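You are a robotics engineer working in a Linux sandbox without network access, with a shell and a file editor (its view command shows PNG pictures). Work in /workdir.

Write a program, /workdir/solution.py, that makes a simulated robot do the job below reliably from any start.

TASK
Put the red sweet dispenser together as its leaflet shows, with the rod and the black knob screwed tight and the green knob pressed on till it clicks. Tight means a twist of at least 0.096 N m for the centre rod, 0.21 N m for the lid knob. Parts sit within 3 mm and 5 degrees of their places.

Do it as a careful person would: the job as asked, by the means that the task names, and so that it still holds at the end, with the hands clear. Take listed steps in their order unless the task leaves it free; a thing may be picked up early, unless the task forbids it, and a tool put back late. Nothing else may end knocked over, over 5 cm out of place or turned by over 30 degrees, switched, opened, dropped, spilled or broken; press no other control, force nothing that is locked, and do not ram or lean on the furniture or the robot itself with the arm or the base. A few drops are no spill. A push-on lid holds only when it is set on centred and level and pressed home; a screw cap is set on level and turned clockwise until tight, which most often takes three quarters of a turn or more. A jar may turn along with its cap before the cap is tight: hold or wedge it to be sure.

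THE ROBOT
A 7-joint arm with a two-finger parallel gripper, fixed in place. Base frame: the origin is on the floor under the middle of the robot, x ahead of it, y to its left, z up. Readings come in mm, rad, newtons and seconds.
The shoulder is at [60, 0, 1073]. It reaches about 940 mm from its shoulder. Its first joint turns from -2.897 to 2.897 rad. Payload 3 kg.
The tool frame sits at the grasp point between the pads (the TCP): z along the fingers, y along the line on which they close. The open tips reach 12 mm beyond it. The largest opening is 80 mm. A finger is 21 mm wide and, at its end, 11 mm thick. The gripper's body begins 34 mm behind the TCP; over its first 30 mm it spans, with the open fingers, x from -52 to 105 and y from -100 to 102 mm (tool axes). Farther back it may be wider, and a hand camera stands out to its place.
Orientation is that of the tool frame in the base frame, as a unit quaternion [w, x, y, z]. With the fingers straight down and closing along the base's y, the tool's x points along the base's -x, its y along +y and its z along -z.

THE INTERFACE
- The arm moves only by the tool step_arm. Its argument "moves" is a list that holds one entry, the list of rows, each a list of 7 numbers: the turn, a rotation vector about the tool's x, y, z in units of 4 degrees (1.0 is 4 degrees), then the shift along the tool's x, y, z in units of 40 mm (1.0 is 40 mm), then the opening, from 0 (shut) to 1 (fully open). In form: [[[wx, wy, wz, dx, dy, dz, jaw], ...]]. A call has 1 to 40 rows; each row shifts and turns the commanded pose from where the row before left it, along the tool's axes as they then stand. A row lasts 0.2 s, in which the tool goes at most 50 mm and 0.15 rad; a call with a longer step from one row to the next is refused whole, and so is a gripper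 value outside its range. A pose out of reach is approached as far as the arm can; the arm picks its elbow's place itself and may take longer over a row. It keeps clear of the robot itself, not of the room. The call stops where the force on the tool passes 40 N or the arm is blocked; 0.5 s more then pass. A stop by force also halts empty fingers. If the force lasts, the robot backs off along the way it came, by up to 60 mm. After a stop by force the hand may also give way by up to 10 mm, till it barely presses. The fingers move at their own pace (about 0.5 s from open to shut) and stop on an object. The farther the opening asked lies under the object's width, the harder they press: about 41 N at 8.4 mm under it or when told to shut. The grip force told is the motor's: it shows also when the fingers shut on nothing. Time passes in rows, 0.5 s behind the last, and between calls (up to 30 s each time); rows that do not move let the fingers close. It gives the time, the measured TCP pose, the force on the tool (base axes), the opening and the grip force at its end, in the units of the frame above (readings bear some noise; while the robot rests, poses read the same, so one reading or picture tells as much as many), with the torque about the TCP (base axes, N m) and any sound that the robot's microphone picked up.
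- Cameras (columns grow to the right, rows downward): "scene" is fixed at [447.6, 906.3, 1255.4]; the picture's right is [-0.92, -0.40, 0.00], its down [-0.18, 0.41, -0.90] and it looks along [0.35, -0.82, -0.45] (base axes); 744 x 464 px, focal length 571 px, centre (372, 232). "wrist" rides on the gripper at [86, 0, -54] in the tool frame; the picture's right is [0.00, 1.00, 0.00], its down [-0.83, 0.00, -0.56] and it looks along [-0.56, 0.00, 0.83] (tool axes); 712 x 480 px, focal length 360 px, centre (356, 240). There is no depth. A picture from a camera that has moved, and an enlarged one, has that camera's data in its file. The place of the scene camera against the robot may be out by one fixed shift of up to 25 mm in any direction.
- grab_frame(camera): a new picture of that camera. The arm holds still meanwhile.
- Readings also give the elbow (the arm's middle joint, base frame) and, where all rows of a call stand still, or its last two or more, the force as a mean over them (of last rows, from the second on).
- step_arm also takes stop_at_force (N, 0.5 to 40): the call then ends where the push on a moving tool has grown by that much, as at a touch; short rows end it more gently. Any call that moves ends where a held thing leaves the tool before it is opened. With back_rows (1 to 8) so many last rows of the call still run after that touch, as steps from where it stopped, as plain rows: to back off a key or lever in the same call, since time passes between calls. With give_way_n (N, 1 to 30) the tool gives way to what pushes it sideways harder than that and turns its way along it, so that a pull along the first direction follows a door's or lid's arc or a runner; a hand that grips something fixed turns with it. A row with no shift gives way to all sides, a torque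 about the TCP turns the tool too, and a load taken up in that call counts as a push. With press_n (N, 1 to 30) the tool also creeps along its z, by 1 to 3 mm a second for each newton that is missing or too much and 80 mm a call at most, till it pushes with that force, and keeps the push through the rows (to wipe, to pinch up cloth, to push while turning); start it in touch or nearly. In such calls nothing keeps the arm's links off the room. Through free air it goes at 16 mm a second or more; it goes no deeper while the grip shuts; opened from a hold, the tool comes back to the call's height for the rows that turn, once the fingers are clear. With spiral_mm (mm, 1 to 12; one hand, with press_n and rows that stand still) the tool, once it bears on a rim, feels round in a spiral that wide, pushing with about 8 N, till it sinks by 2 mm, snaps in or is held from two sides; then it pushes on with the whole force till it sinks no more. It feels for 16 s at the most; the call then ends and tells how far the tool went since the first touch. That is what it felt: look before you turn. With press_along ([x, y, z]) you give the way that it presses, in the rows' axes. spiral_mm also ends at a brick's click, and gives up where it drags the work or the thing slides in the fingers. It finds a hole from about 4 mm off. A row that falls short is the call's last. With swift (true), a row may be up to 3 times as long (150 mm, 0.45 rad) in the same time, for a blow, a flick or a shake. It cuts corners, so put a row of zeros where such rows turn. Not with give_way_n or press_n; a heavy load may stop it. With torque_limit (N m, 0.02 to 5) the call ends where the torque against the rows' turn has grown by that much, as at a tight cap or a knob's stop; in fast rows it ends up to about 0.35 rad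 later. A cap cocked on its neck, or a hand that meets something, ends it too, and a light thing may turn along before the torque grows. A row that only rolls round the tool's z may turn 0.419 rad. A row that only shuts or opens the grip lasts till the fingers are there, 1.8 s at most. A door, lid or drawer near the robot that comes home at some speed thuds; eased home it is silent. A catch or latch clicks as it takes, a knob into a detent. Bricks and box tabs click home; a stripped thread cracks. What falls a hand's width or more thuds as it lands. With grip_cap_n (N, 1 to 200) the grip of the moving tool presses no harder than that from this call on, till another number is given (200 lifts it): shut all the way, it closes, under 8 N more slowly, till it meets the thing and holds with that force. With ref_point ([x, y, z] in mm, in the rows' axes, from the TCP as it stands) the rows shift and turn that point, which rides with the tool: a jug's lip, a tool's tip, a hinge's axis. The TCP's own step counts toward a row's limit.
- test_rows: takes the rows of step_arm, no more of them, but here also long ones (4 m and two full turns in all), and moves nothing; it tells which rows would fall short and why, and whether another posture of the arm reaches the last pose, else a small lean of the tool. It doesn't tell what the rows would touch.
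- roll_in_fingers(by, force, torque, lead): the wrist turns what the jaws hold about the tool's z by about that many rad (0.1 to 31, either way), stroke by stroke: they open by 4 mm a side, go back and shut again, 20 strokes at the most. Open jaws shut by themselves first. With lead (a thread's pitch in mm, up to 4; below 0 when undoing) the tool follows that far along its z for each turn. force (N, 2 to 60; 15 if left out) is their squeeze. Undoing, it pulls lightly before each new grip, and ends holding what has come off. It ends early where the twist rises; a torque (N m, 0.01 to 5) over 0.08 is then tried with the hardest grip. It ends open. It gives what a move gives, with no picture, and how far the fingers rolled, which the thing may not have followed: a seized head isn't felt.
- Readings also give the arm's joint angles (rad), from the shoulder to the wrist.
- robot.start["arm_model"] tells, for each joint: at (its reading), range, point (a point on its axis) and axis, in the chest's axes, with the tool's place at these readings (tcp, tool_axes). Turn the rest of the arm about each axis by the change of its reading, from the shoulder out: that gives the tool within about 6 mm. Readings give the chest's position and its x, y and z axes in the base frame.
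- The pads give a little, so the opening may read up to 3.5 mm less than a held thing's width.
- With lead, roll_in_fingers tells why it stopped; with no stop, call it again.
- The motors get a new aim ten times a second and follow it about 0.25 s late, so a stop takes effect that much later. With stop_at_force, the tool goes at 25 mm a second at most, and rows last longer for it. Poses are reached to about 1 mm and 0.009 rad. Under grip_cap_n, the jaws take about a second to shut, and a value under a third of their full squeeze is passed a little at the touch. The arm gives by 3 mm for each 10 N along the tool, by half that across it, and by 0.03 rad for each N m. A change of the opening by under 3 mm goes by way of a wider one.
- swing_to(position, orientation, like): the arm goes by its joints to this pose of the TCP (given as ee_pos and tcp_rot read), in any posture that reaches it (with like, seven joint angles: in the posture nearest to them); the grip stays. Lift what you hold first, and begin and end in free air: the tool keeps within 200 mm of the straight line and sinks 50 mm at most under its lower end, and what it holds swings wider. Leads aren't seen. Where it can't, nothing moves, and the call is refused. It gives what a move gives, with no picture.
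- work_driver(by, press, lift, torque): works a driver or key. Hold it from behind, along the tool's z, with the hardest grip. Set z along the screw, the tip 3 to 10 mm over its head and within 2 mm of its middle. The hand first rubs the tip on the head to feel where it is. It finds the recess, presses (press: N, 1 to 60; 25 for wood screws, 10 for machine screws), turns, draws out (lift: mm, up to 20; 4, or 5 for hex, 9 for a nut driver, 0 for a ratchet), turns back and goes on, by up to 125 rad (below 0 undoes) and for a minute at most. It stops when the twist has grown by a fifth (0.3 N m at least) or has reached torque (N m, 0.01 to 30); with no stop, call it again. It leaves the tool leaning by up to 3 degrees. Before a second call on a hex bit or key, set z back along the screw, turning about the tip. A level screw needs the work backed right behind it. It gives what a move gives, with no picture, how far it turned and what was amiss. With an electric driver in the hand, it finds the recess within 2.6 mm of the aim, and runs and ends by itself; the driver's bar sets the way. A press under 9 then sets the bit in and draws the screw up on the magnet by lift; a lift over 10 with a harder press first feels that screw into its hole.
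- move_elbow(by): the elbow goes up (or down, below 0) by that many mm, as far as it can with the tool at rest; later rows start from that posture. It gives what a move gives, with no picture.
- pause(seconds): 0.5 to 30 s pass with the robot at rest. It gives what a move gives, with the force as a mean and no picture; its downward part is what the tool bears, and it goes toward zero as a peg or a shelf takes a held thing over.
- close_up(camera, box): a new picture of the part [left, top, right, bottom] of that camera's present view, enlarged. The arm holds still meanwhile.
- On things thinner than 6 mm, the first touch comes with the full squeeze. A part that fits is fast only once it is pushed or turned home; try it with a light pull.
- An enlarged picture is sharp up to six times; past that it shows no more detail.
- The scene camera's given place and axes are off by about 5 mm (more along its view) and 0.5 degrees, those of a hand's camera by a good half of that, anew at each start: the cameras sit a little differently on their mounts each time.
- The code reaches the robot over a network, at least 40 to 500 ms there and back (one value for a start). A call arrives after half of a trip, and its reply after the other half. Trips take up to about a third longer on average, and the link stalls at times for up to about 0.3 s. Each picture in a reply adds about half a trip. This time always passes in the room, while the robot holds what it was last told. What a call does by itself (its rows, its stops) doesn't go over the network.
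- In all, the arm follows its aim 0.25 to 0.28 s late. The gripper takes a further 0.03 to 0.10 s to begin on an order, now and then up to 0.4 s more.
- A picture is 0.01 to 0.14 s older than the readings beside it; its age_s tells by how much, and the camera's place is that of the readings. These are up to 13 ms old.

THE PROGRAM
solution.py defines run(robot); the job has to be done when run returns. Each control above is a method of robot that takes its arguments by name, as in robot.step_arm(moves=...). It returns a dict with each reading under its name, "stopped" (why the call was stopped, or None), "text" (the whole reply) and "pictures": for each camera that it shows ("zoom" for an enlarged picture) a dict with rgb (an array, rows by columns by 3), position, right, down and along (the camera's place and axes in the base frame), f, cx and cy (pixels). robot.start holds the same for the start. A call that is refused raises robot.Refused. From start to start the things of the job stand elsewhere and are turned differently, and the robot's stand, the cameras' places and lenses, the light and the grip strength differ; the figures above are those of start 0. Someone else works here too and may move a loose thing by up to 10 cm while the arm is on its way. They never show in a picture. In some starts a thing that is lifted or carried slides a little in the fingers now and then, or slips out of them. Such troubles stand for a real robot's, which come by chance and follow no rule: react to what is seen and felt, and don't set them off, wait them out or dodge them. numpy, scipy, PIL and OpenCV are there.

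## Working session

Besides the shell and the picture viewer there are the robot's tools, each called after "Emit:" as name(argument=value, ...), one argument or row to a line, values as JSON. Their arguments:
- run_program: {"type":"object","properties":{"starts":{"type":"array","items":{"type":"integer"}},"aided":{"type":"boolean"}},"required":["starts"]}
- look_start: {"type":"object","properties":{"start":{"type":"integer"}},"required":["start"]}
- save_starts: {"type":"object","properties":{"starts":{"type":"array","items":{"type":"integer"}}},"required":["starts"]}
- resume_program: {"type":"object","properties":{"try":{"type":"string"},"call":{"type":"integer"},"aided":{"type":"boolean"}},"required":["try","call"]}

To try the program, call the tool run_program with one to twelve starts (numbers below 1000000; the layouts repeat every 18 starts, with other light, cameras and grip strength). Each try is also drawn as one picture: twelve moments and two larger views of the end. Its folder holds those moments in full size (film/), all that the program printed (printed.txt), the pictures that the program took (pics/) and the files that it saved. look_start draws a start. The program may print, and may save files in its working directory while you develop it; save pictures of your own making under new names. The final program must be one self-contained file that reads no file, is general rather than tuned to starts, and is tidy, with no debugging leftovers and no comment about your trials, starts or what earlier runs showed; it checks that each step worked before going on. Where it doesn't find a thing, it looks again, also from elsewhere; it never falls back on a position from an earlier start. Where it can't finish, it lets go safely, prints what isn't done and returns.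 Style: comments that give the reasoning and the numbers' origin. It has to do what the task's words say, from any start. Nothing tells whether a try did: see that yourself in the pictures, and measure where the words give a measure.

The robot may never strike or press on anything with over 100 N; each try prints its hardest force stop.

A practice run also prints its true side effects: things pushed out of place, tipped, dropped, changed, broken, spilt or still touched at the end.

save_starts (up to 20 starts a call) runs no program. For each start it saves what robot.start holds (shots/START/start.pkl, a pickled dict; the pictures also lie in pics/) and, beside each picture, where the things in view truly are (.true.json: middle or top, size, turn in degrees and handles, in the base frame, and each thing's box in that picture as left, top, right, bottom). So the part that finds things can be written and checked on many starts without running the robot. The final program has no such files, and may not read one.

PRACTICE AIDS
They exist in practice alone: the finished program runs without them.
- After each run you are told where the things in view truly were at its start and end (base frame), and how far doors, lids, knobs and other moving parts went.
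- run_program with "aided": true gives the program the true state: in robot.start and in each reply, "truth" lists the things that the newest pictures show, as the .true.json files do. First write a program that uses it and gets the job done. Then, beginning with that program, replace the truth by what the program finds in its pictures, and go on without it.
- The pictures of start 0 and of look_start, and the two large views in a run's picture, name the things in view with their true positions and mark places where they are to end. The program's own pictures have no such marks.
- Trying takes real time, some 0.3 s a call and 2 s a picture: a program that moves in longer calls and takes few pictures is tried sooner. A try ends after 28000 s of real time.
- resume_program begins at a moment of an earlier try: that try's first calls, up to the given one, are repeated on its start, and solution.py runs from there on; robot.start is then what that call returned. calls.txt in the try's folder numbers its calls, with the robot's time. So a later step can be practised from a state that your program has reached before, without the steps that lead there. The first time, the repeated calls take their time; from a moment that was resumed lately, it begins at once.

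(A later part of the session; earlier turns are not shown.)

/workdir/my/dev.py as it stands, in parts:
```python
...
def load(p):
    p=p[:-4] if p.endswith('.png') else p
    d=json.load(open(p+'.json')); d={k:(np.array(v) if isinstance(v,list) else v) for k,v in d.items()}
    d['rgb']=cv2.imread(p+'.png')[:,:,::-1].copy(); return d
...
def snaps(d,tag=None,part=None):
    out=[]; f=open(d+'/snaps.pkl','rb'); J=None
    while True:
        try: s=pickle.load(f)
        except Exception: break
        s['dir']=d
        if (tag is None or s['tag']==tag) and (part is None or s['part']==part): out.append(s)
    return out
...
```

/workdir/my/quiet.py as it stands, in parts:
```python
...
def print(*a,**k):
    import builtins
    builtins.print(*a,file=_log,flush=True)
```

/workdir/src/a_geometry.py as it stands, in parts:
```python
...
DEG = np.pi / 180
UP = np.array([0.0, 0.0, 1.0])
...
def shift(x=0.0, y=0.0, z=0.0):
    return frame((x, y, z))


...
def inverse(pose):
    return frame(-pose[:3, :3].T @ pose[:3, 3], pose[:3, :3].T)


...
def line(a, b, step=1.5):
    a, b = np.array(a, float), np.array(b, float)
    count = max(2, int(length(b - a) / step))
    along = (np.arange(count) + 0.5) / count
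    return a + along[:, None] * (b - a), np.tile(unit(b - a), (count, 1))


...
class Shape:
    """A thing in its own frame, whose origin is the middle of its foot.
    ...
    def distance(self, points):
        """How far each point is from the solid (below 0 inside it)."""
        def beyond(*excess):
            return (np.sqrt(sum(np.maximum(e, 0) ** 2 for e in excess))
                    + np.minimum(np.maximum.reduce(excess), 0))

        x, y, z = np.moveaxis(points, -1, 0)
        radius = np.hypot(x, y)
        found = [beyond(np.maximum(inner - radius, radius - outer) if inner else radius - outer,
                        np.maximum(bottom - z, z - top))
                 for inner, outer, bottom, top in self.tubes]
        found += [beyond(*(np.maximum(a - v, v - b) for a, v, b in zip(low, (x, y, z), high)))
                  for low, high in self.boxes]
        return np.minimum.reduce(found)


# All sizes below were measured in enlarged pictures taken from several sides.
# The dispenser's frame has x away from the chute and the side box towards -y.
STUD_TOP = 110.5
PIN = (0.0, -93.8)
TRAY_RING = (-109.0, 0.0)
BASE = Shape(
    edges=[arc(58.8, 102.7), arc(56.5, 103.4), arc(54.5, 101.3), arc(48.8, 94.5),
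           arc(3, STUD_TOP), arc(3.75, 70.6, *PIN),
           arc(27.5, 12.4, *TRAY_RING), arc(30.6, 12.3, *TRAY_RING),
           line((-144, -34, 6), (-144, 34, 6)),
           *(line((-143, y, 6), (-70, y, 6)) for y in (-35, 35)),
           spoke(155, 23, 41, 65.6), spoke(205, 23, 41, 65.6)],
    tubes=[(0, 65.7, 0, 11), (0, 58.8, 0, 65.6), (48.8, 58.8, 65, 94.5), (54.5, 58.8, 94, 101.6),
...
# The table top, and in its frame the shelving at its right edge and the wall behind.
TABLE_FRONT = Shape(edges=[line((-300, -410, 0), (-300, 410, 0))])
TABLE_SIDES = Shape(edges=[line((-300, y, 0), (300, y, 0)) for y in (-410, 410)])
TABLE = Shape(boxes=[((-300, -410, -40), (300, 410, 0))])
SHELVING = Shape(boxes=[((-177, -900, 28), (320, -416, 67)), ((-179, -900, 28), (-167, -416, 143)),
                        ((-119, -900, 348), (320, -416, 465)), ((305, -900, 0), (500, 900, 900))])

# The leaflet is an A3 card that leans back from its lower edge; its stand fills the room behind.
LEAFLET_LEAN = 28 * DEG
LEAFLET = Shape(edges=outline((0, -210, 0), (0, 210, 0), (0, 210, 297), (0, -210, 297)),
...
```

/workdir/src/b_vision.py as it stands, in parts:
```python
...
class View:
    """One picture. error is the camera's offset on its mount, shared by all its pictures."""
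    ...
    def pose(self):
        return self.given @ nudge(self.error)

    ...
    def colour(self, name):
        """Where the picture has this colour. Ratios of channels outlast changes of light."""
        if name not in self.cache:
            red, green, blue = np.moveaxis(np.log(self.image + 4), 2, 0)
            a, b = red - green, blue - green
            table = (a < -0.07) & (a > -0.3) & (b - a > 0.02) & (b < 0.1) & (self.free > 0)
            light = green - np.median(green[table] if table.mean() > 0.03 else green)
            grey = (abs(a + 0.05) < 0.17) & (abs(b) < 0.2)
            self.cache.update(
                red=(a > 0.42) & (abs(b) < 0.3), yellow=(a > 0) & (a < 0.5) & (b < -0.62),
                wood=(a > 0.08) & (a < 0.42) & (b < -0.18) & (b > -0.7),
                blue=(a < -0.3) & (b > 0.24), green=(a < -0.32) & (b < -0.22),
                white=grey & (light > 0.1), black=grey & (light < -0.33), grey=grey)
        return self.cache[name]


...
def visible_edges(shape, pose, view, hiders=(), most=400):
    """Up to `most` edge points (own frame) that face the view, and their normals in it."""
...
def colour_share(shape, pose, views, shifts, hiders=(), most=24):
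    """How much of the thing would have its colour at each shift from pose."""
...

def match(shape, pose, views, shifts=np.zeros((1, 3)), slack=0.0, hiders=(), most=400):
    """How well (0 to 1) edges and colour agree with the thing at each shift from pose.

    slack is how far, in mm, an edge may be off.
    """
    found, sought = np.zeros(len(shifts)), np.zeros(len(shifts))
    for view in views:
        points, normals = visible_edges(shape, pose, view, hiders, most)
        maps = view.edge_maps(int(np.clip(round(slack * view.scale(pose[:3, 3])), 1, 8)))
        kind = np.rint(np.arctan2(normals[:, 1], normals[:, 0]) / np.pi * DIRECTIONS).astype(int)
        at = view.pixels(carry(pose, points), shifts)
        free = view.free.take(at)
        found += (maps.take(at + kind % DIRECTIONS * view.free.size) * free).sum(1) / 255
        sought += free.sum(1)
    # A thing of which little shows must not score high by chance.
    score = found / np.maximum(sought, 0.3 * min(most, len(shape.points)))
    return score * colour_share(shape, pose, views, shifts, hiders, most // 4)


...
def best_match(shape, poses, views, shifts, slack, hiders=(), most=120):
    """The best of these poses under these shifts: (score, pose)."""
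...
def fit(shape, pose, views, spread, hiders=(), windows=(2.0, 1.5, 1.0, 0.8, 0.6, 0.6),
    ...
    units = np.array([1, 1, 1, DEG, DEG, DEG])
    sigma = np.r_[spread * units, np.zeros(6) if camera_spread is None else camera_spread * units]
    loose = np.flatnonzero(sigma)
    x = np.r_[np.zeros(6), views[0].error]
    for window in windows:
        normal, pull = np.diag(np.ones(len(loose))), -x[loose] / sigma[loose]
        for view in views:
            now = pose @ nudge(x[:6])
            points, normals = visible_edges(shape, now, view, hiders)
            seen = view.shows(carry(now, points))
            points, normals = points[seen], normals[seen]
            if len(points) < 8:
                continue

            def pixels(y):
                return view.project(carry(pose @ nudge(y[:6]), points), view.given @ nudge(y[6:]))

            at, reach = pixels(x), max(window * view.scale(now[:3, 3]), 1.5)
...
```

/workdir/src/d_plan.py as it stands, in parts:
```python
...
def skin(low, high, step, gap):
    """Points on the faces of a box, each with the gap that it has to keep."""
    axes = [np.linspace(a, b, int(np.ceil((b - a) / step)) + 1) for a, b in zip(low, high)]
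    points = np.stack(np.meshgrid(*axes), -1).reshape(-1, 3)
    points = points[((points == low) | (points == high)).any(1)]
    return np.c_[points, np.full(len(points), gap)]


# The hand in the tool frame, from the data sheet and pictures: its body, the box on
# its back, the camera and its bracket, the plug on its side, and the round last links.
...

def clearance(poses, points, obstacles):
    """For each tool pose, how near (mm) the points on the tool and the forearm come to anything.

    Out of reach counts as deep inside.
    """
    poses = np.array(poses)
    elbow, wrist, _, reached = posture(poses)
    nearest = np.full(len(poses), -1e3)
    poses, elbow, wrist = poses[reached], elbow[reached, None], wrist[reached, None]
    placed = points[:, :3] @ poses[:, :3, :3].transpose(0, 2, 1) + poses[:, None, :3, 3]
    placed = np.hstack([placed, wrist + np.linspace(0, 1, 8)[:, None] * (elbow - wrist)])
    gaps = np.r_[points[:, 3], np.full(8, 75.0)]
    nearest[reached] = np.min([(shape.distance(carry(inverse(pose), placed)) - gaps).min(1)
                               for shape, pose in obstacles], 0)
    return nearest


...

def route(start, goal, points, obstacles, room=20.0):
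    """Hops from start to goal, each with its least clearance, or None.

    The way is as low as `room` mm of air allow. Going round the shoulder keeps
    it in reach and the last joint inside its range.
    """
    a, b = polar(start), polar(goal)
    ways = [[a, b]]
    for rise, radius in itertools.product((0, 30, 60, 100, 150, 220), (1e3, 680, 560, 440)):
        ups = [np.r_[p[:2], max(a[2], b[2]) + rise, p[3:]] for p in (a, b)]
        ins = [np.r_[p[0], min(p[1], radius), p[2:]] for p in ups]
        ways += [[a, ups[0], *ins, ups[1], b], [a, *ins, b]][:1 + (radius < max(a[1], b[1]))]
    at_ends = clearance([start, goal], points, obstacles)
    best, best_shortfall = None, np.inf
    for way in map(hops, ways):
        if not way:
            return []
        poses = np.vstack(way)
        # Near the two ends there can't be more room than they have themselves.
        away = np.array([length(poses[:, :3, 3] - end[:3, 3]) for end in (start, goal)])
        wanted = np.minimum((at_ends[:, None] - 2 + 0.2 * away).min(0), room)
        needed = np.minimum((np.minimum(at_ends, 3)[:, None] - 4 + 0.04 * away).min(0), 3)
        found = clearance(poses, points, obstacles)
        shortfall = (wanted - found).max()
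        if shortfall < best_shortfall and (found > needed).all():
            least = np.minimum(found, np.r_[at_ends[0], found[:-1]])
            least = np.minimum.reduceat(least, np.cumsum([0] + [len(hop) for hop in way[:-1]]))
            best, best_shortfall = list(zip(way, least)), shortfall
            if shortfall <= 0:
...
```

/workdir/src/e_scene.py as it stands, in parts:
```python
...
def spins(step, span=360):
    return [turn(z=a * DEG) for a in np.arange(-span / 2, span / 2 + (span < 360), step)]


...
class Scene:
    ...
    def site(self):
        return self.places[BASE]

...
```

View /workdir/my/t1.png

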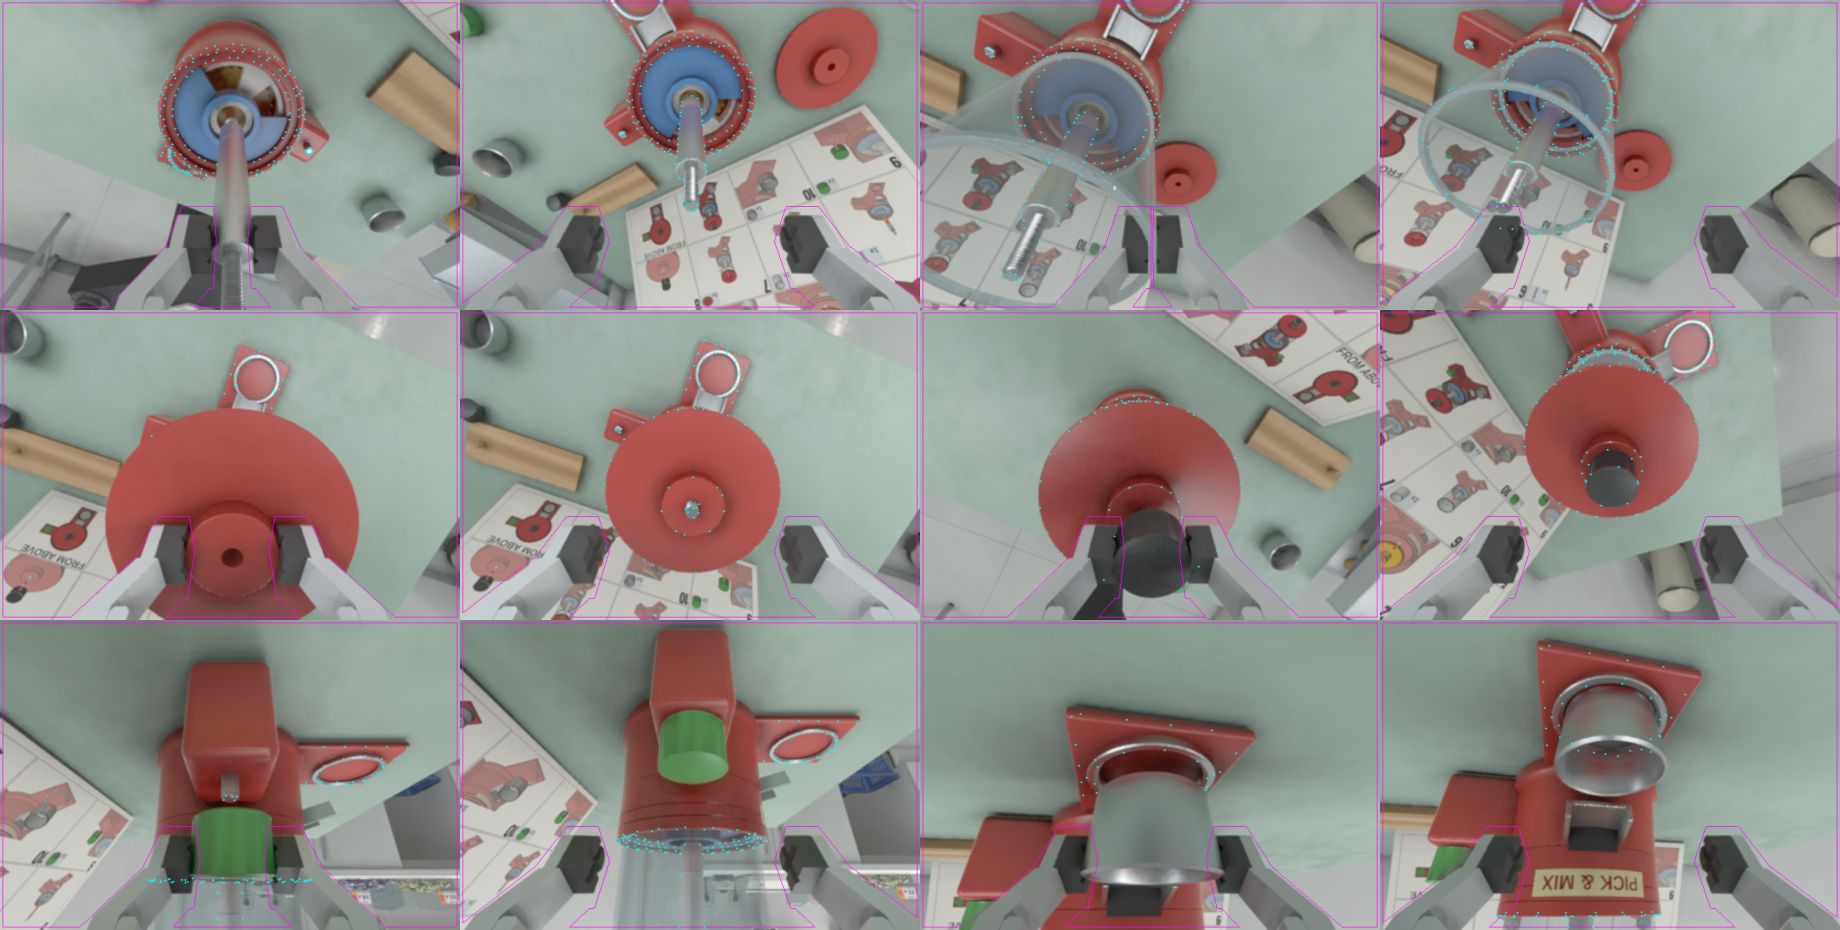

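```bash
cd /workdir; grep -v "centred" runs/017_start1/log.txt | cut -c1-190 | awk '/inspect black knob/{f=1} f' | head -60 | tail -48; echo; grep -v centred runs/017_start2/log.txt | cut -c1-190 | tail -12
```

```text
inspect black knob 0.82 0.85 [  72.2  -385.52    0.      0.      0.     -0.11]
grip best_seating 2.25 [-27.08 726.07 755.76 117.08   5.    -0.  ]
last look 0.81 [0.04 0.45 0.  ] true[-0.5  0.   0.1]
  met [ 1.11 -0.44 -4.71 -0.24  0.11 -0.01] [-0.2  0.4  0.9]
SETBACK black knob the fingers met something 48.0 [  72.69 -385.76   20.66] 516.0
  free [  72.11 -385.33   -0.      0.09    0.16   -0.11]
inspect black knob 0.97 0.86 [  72.15 -385.35    0.      0.      0.     -0.11]
grip best_seating 2.25 [-27.07 725.95 755.76 117.07   5.     0.  ]
last look 0.78 [ 0.09 -0.08  0.  ] true[-0.5  0.4  0.1]
  met [ 0.65 -0.46 -4.78 -0.    0.02  0.08] [ 1.3 -0.7  0.4]
SETBACK black knob the fingers met something 47.9 [  72.7  -385.67   20.69] 545.5
  free [  72.2  -385.12   -0.05    0.06    0.13   -0.11]
inspect black knob 0.97 0.85 [  72.19 -385.11    0.      0.      0.     -0.11]
grip best_seating 2.24 [-27.05 725.87 755.76 117.05   5.     0.  ]
last look 0.82 [ 0.01 -0.08  0.  ] true[-0.5  0.2  0.1]
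  met [ 1.4  -1.   -4.55  0.08 -0.22 -0.08] [-0.1 -0.4  0.1]
SETBACK black knob the fingers met something 47.8 [  73.21 -386.19   20.52] 575.0
  free [  72.11 -385.28    0.57    0.06    0.2    -0.11]
inspect black knob 0.96 0.85 [  72.63 -385.54    0.      0.      0.     -0.11]
grip best_seating 2.22 [-27.06 726.46 755.76 117.06   5.     0.  ]
last look 0.78 [-0.47  0.24  0.  ] true[-0.4  0.3  0.1]
gripped 28.8 33.0 [ 0.02 -0.01  0.  ] [ 0.14 -0.21  0.68 -0.   -0.14  0.08]
  in hand 0.08 0.08 0.28 [-2.1  1.  -6.8  1.4 31.4 -0.3] true[-1.  -0.4  7.6] SLID
  in hand 0.30 0.30 0.71 [-7.4 -0.1  0.9  0.9 -1.4 -0.4] true[ 5.6 -1.1  7. ] tilt 32 SLID
  site 0.11 0.11 [ 0.41  0.03 -0.04]
  in hand 0.25 0.31 0.70 [-9.8 -0.3  3.3 -0.7 26.6  0.6] true[15.4 -1.4  0.1] tilt 30 SLID
  site 0.16 0.16 [-0.05 -0.06 -0.15]
  in hand 0.28 0.28 0.50 [ 7.9 -0.2 -3.7 -0.7 28.8  1.7] true[ 3.4 -0.2 -3.5] tilt 57 SLID
  site 0.00 0.00 [-0.01 -2.05  0.  ]
SETBACK black knob it can't be put in as it is held 28.8 [ 14.04  -0.76 247.98] 627.1

  free [  44.27 -360.53   11.67    0.38    0.15  -45.02]
inspect rod 0.73 0.83 [  44.12 -360.61   12.      0.      0.    -45.02]
grip best_seating 0.94 [ 26.5  669.58 849.94  53.51   5.     0.  ]
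SETBACK rod there is no free way 80.0 [  68.19 -330.5   253.12] 293.1
  free [  43.71 -361.04   12.01    0.1     0.23  -45.02]
inspect rod 0.89 0.85 [  43.98 -361.37   12.      0.      0.    -45.02]
grip best_seating 0.94 [ 26.43 669.69 849.94  53.57   5.     0.  ]
SETBACK rod there is no free way 80.0 [  -5.89 -292.95  236.55] 313.3
  free [  44.33 -360.69   11.69    0.26    0.06  -45.02]
inspect rod 0.73 0.84 [  44.26 -361.18   12.      0.      0.    -45.02]
grip best_seating 0.94 [ 26.45 669.89 849.94  53.55   5.     0.  ]
SETBACK rod there is no free way 80.0 [  68.14 -330.75  253.14] 333.7
```

```bash
cd /workdir; cp -r src my/src_017; python3 - <<'E'
import re
def sub(path, old, new, count=1):
    s=open(path).read(); assert s.count(old)>=1, (path, old); assert count!=1 or s.count(old)==1,(path,old,s.count(old)); open(path,'w').write(s.replace(old,new))
A='src/a_geometry.py'
sub(A,'''        return np.minimum.reduce(found)

''','''        return np.minimum.reduce(found)


def stacked(layers):
    """One shape for (shape, height) pairs on a common axis; only the lowest has boxes."""
    def lifted(tubes, z):
        return [(inner, outer, bottom + z, top + z) for inner, outer, bottom, top in tubes]

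    return Shape(edges=[(shape.points + z * UP, shape.tangents) for shape, z in layers],
                 tubes=[t for shape, z in layers for t in lifted(shape.tubes, z)],
                 opaque=[t for shape, z in layers for t in lifted(shape.opaque, z)],
                 walls=[(r0, z0 + z, r1, z1 + z) for shape, z in layers for r0, z0, r1, z1 in shape.walls],
                 boxes=layers[0][0].boxes)

''')
sub(A,'''TABLE_FRONT = Shape(edges=[line((-300, -410, 0), (-300, 410, 0))])
TABLE_SIDES = Shape(edges=[line((-300, y, 0), (300, y, 0)) for y in (-410, 410)])
TABLE = Shape(boxes=[((-300, -410, -40), (300, 410, 0))])
SHELVING = Shape(boxes=[((-177, -900, 28), (320, -416, 67)), ((-179, -900, 28), (-167, -416, 143)),
                        ((-119, -900, 348), (320, -416, 465)), ((305, -900, 0), (500, 900, 900))])
''','''TABLE_FRONT = Shape(edges=[line((-300, -413, 0), (-300, 413, 0))])
TABLE_SIDES = Shape(edges=[line((-300, y, 0), (300, y, 0)) for y in (-413, 413)])
TABLE = Shape(boxes=[((-300, -413, -40), (300, 413, 0))])
SHELVING = Shape(boxes=[((-177, -900, 28), (320, -421, 65)), ((-179, -900, 28), (-167, -421, 143)),
                        ((-119, -900, 348), (320, -421, 465)), ((305, -900, 0), (500, 900, 900))])
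''')
sub(A,'LEAFLET_LEAN = 28 * DEG','LEAFLET_LEAN = 30 * DEG')
B='src/b_vision.py'
sub(B,'(a < 0.5) & (b < -0.62)','(a < 0.5) & (b < -0.5)')
sub(B,'''def match(shape, pose, views, shifts=np.zeros((1, 3)), slack=0.0, hiders=(), most=400):
    """How well (0 to 1) edges and colour agree with the thing at each shift from pose.

    slack is how far, in mm, an edge may be off.
    """''','''def match(shape, pose, views, shifts=np.zeros((1, 3)), slack=0.0, hiders=(), most=400, least=0.3):
    """How well (0 to 1) edges and colour agree with the thing at each shift from pose.

    slack is how far, in mm, an edge may be off. Where under the share `least`
    of the edges is in view, the score drops, so that it can't be high by chance.
    """''')
sub(B,'''    # A thing of which little shows must not score high by chance.
    score = found / np.maximum(sought, 0.3 * min(most, len(shape.points)))
    return score * colour_share(shape, pose, views, shifts, hiders, most // 4)
''','''    score = found / np.maximum(sought, least * min(most, len(shape.points)))
    # Highlights bleach up to a third of a glossy part.
    return score * (colour_share(shape, pose, views, shifts, hiders, most // 4) / 0.7).clip(max=1)
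''')
sub(B,'''            points, normals = visible_edges(shape, now, view, hiders)
''','''            points, normals = visible_edges(shape, now, view, hiders, max(400, len(shape.points) // 3))
''')
D='src/d_plan.py'
s=open(D).read()
a=s.index('# The hand in the tool frame'); b=s.index('def clearance(')
s=s[:a]+'''# The hand in the tool frame, from the data sheet, pictures and touch: its palm, which bulges
# beside the fingers, its body, the box on its back, the camera and its bracket, the plug
# on its side, and the round last links.
HAND = np.vstack(
    [skin((-23, 30, -34), (23, 102, -23), 12, 1), skin((-23, -102, -34), (23, -30, -30), 12, 1),
     skin((-23, -102, -46), (23, 102, -34), 13, 2), skin((-32, -102, -100), (32, 102, -46), 22, 5),
     skin((-52, -19, -98), (-32, 19, -46), 13, 4), skin((79, -14, -82), (109, 14, -49), 16, 4),
     skin((-32, -104, -150), (32, 104, -100), 35, 8)]
    + [(x, 0, -100 + 0.4 * (x - 30), 22) for x in (45, 60, 75)]
    + [(0, 0, z, radius) for z, radius in ((-125, 50), (-150, 52), (-180, 60), (-215, 62),
                                           (-250, 62))])
# One finger from its pad's face outward: the tip, and the stem, which is twice as thick.
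FINGER = np.vstack([skin((-10.5, 0, -3), (10.5, 12, 11), 11, 0), skin((-10.5, 4, -25), (10.5, 24, -3), 11, 0)])


def hand_points(opening):
    """The hand with its fingers at this opening."""
    finger = FINGER + (0, opening / 2, 0, 0)
    return np.vstack([HAND, finger, finger * (1, -1, 1, 1)])


'''+s[b:]
s=s.replace('''def route(start, goal, points, obstacles, room=20.0):
    """Hops from start to goal, each with its least clearance, or None.
''','''ROOM = 20.0     # the air that the hand keeps round itself where it can


def open_route(start, goal, points, obstacles):
    """Hops from start to goal, each with its least clearance, or None.
''').replace("The way is as low as `room` mm of air allow.","The way is as low as the things below allow.").replace("0.2 * away).min(0), room)","0.2 * away).min(0), ROOM)")
s=s.rstrip('\n')+'''


def way_out(pose, points, obstacles):
    """Small shifts from a cramped pose to one with room: each frees the hand most, or lifts it."""
    steps = np.array([s for s in itertools.product((-6, 0, 6), (-6, 0, 6), (0, 6)) if any(s)])
    poses, room = [pose], clearance([pose], points, obstacles)[0]
    while room < ROOM and len(poses) < 40:
        onward = [shift(*step) @ poses[-1] for step in steps]
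        found = clearance(onward, points, obstacles)
        k = np.argmax(found + 0.1 * steps[:, 2])
        if found[k] < min(room, 2) - 0.2:
            break
        poses.append(onward[k])
        room = found[k]
    return poses


def route(start, goal, points, obstacles):
    """As open_route; where that finds none, the hand first works free of what hems in its ends."""
    way = open_route(start, goal, points, obstacles)
    if way is None:
        out, back = (way_out(end, points, obstacles) for end in (start, goal))
        way = open_route(out[-1], back[-1], points, obstacles)
        if way is not None:
            return [(out, 0)] + way + [(back[::-1], 0)]
    return way

'''
open(D,'w').write(s+'\n')
E
cat > my/t32.py <<'E'
exec(open('my/dev.py').read())
import time
print(len(HAND),len(FINGER))
for st in (16,0,1,2,3,4,5,8,9,14,15,17):
    d='runs/017_start%d'%st; s=snaps(d,'calibrated')[0]; site=s['pose']
    F=sorted(glob.glob(d+'/pics/*_wrist.png'))
    V=[View(load(f),s['error'],80) for f in F[1:2]]
    out=[]
    for lo in range(150,-150,-50):
        sc,T=best_match(TABLE_FRONT,[site@q for q in spins(1,40)],V,np.arange(lo-50,lo+1,3)[:,None]*site[:3,0],4)
        out.append('%.2f@%d'%(sc,(inverse(site)@T)[0,3]))
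    print(st,out)
E
export OMP_NUM_THREADS=1 OPENBLAS_NUM_THREADS=1; timeout 500 python3 -u my/t32.py
```

```text
604 52
16 ['0.34@134', '0.99@86', '0.49@48', '0.24@-5', '0.03@-58', '0.00@0']
0 ['0.41@103', '0.99@84', '0.92@13', '0.50@-2', '0.44@-52', '0.29@-102']
1 ['0.38@99', '0.99@85', '0.44@44', '0.20@-2', '0.03@-52', '0.00@0']
2 ['0.27@118', '0.99@86', '0.53@5', '0.41@-2', '0.01@-52', '0.00@-105']
3 ['0.43@100', '0.99@86', '0.53@33', '0.30@-2', '0.06@-52', '0.00@0']
4 ['0.45@100', '0.98@83', '0.27@48', '0.17@-5', '0.03@-51', '0.00@0']
5 ['0.33@121', '0.97@86', '0.48@37', '0.35@-5', '0.02@-61', '0.00@-102']
8 ['0.21@116', '0.99@86', '0.18@45', '0.00@-2', '0.00@0', '0.00@0']
9 ['0.27@100', '0.96@86', '0.25@48', '0.03@-1', '0.00@0', '0.00@0']
14 ['0.00@0', '0.05@50', '0.08@0', '0.19@-48', '0.26@-94', '0.36@-145']
15 ['0.40@100', '0.93@86', '0.34@31', '0.11@-1', '0.06@-52', '0.00@-105']
17 ['0.32@101', '0.98@87', '0.36@46', '0.08@-2', '0.00@-54', '0.00@0']
```

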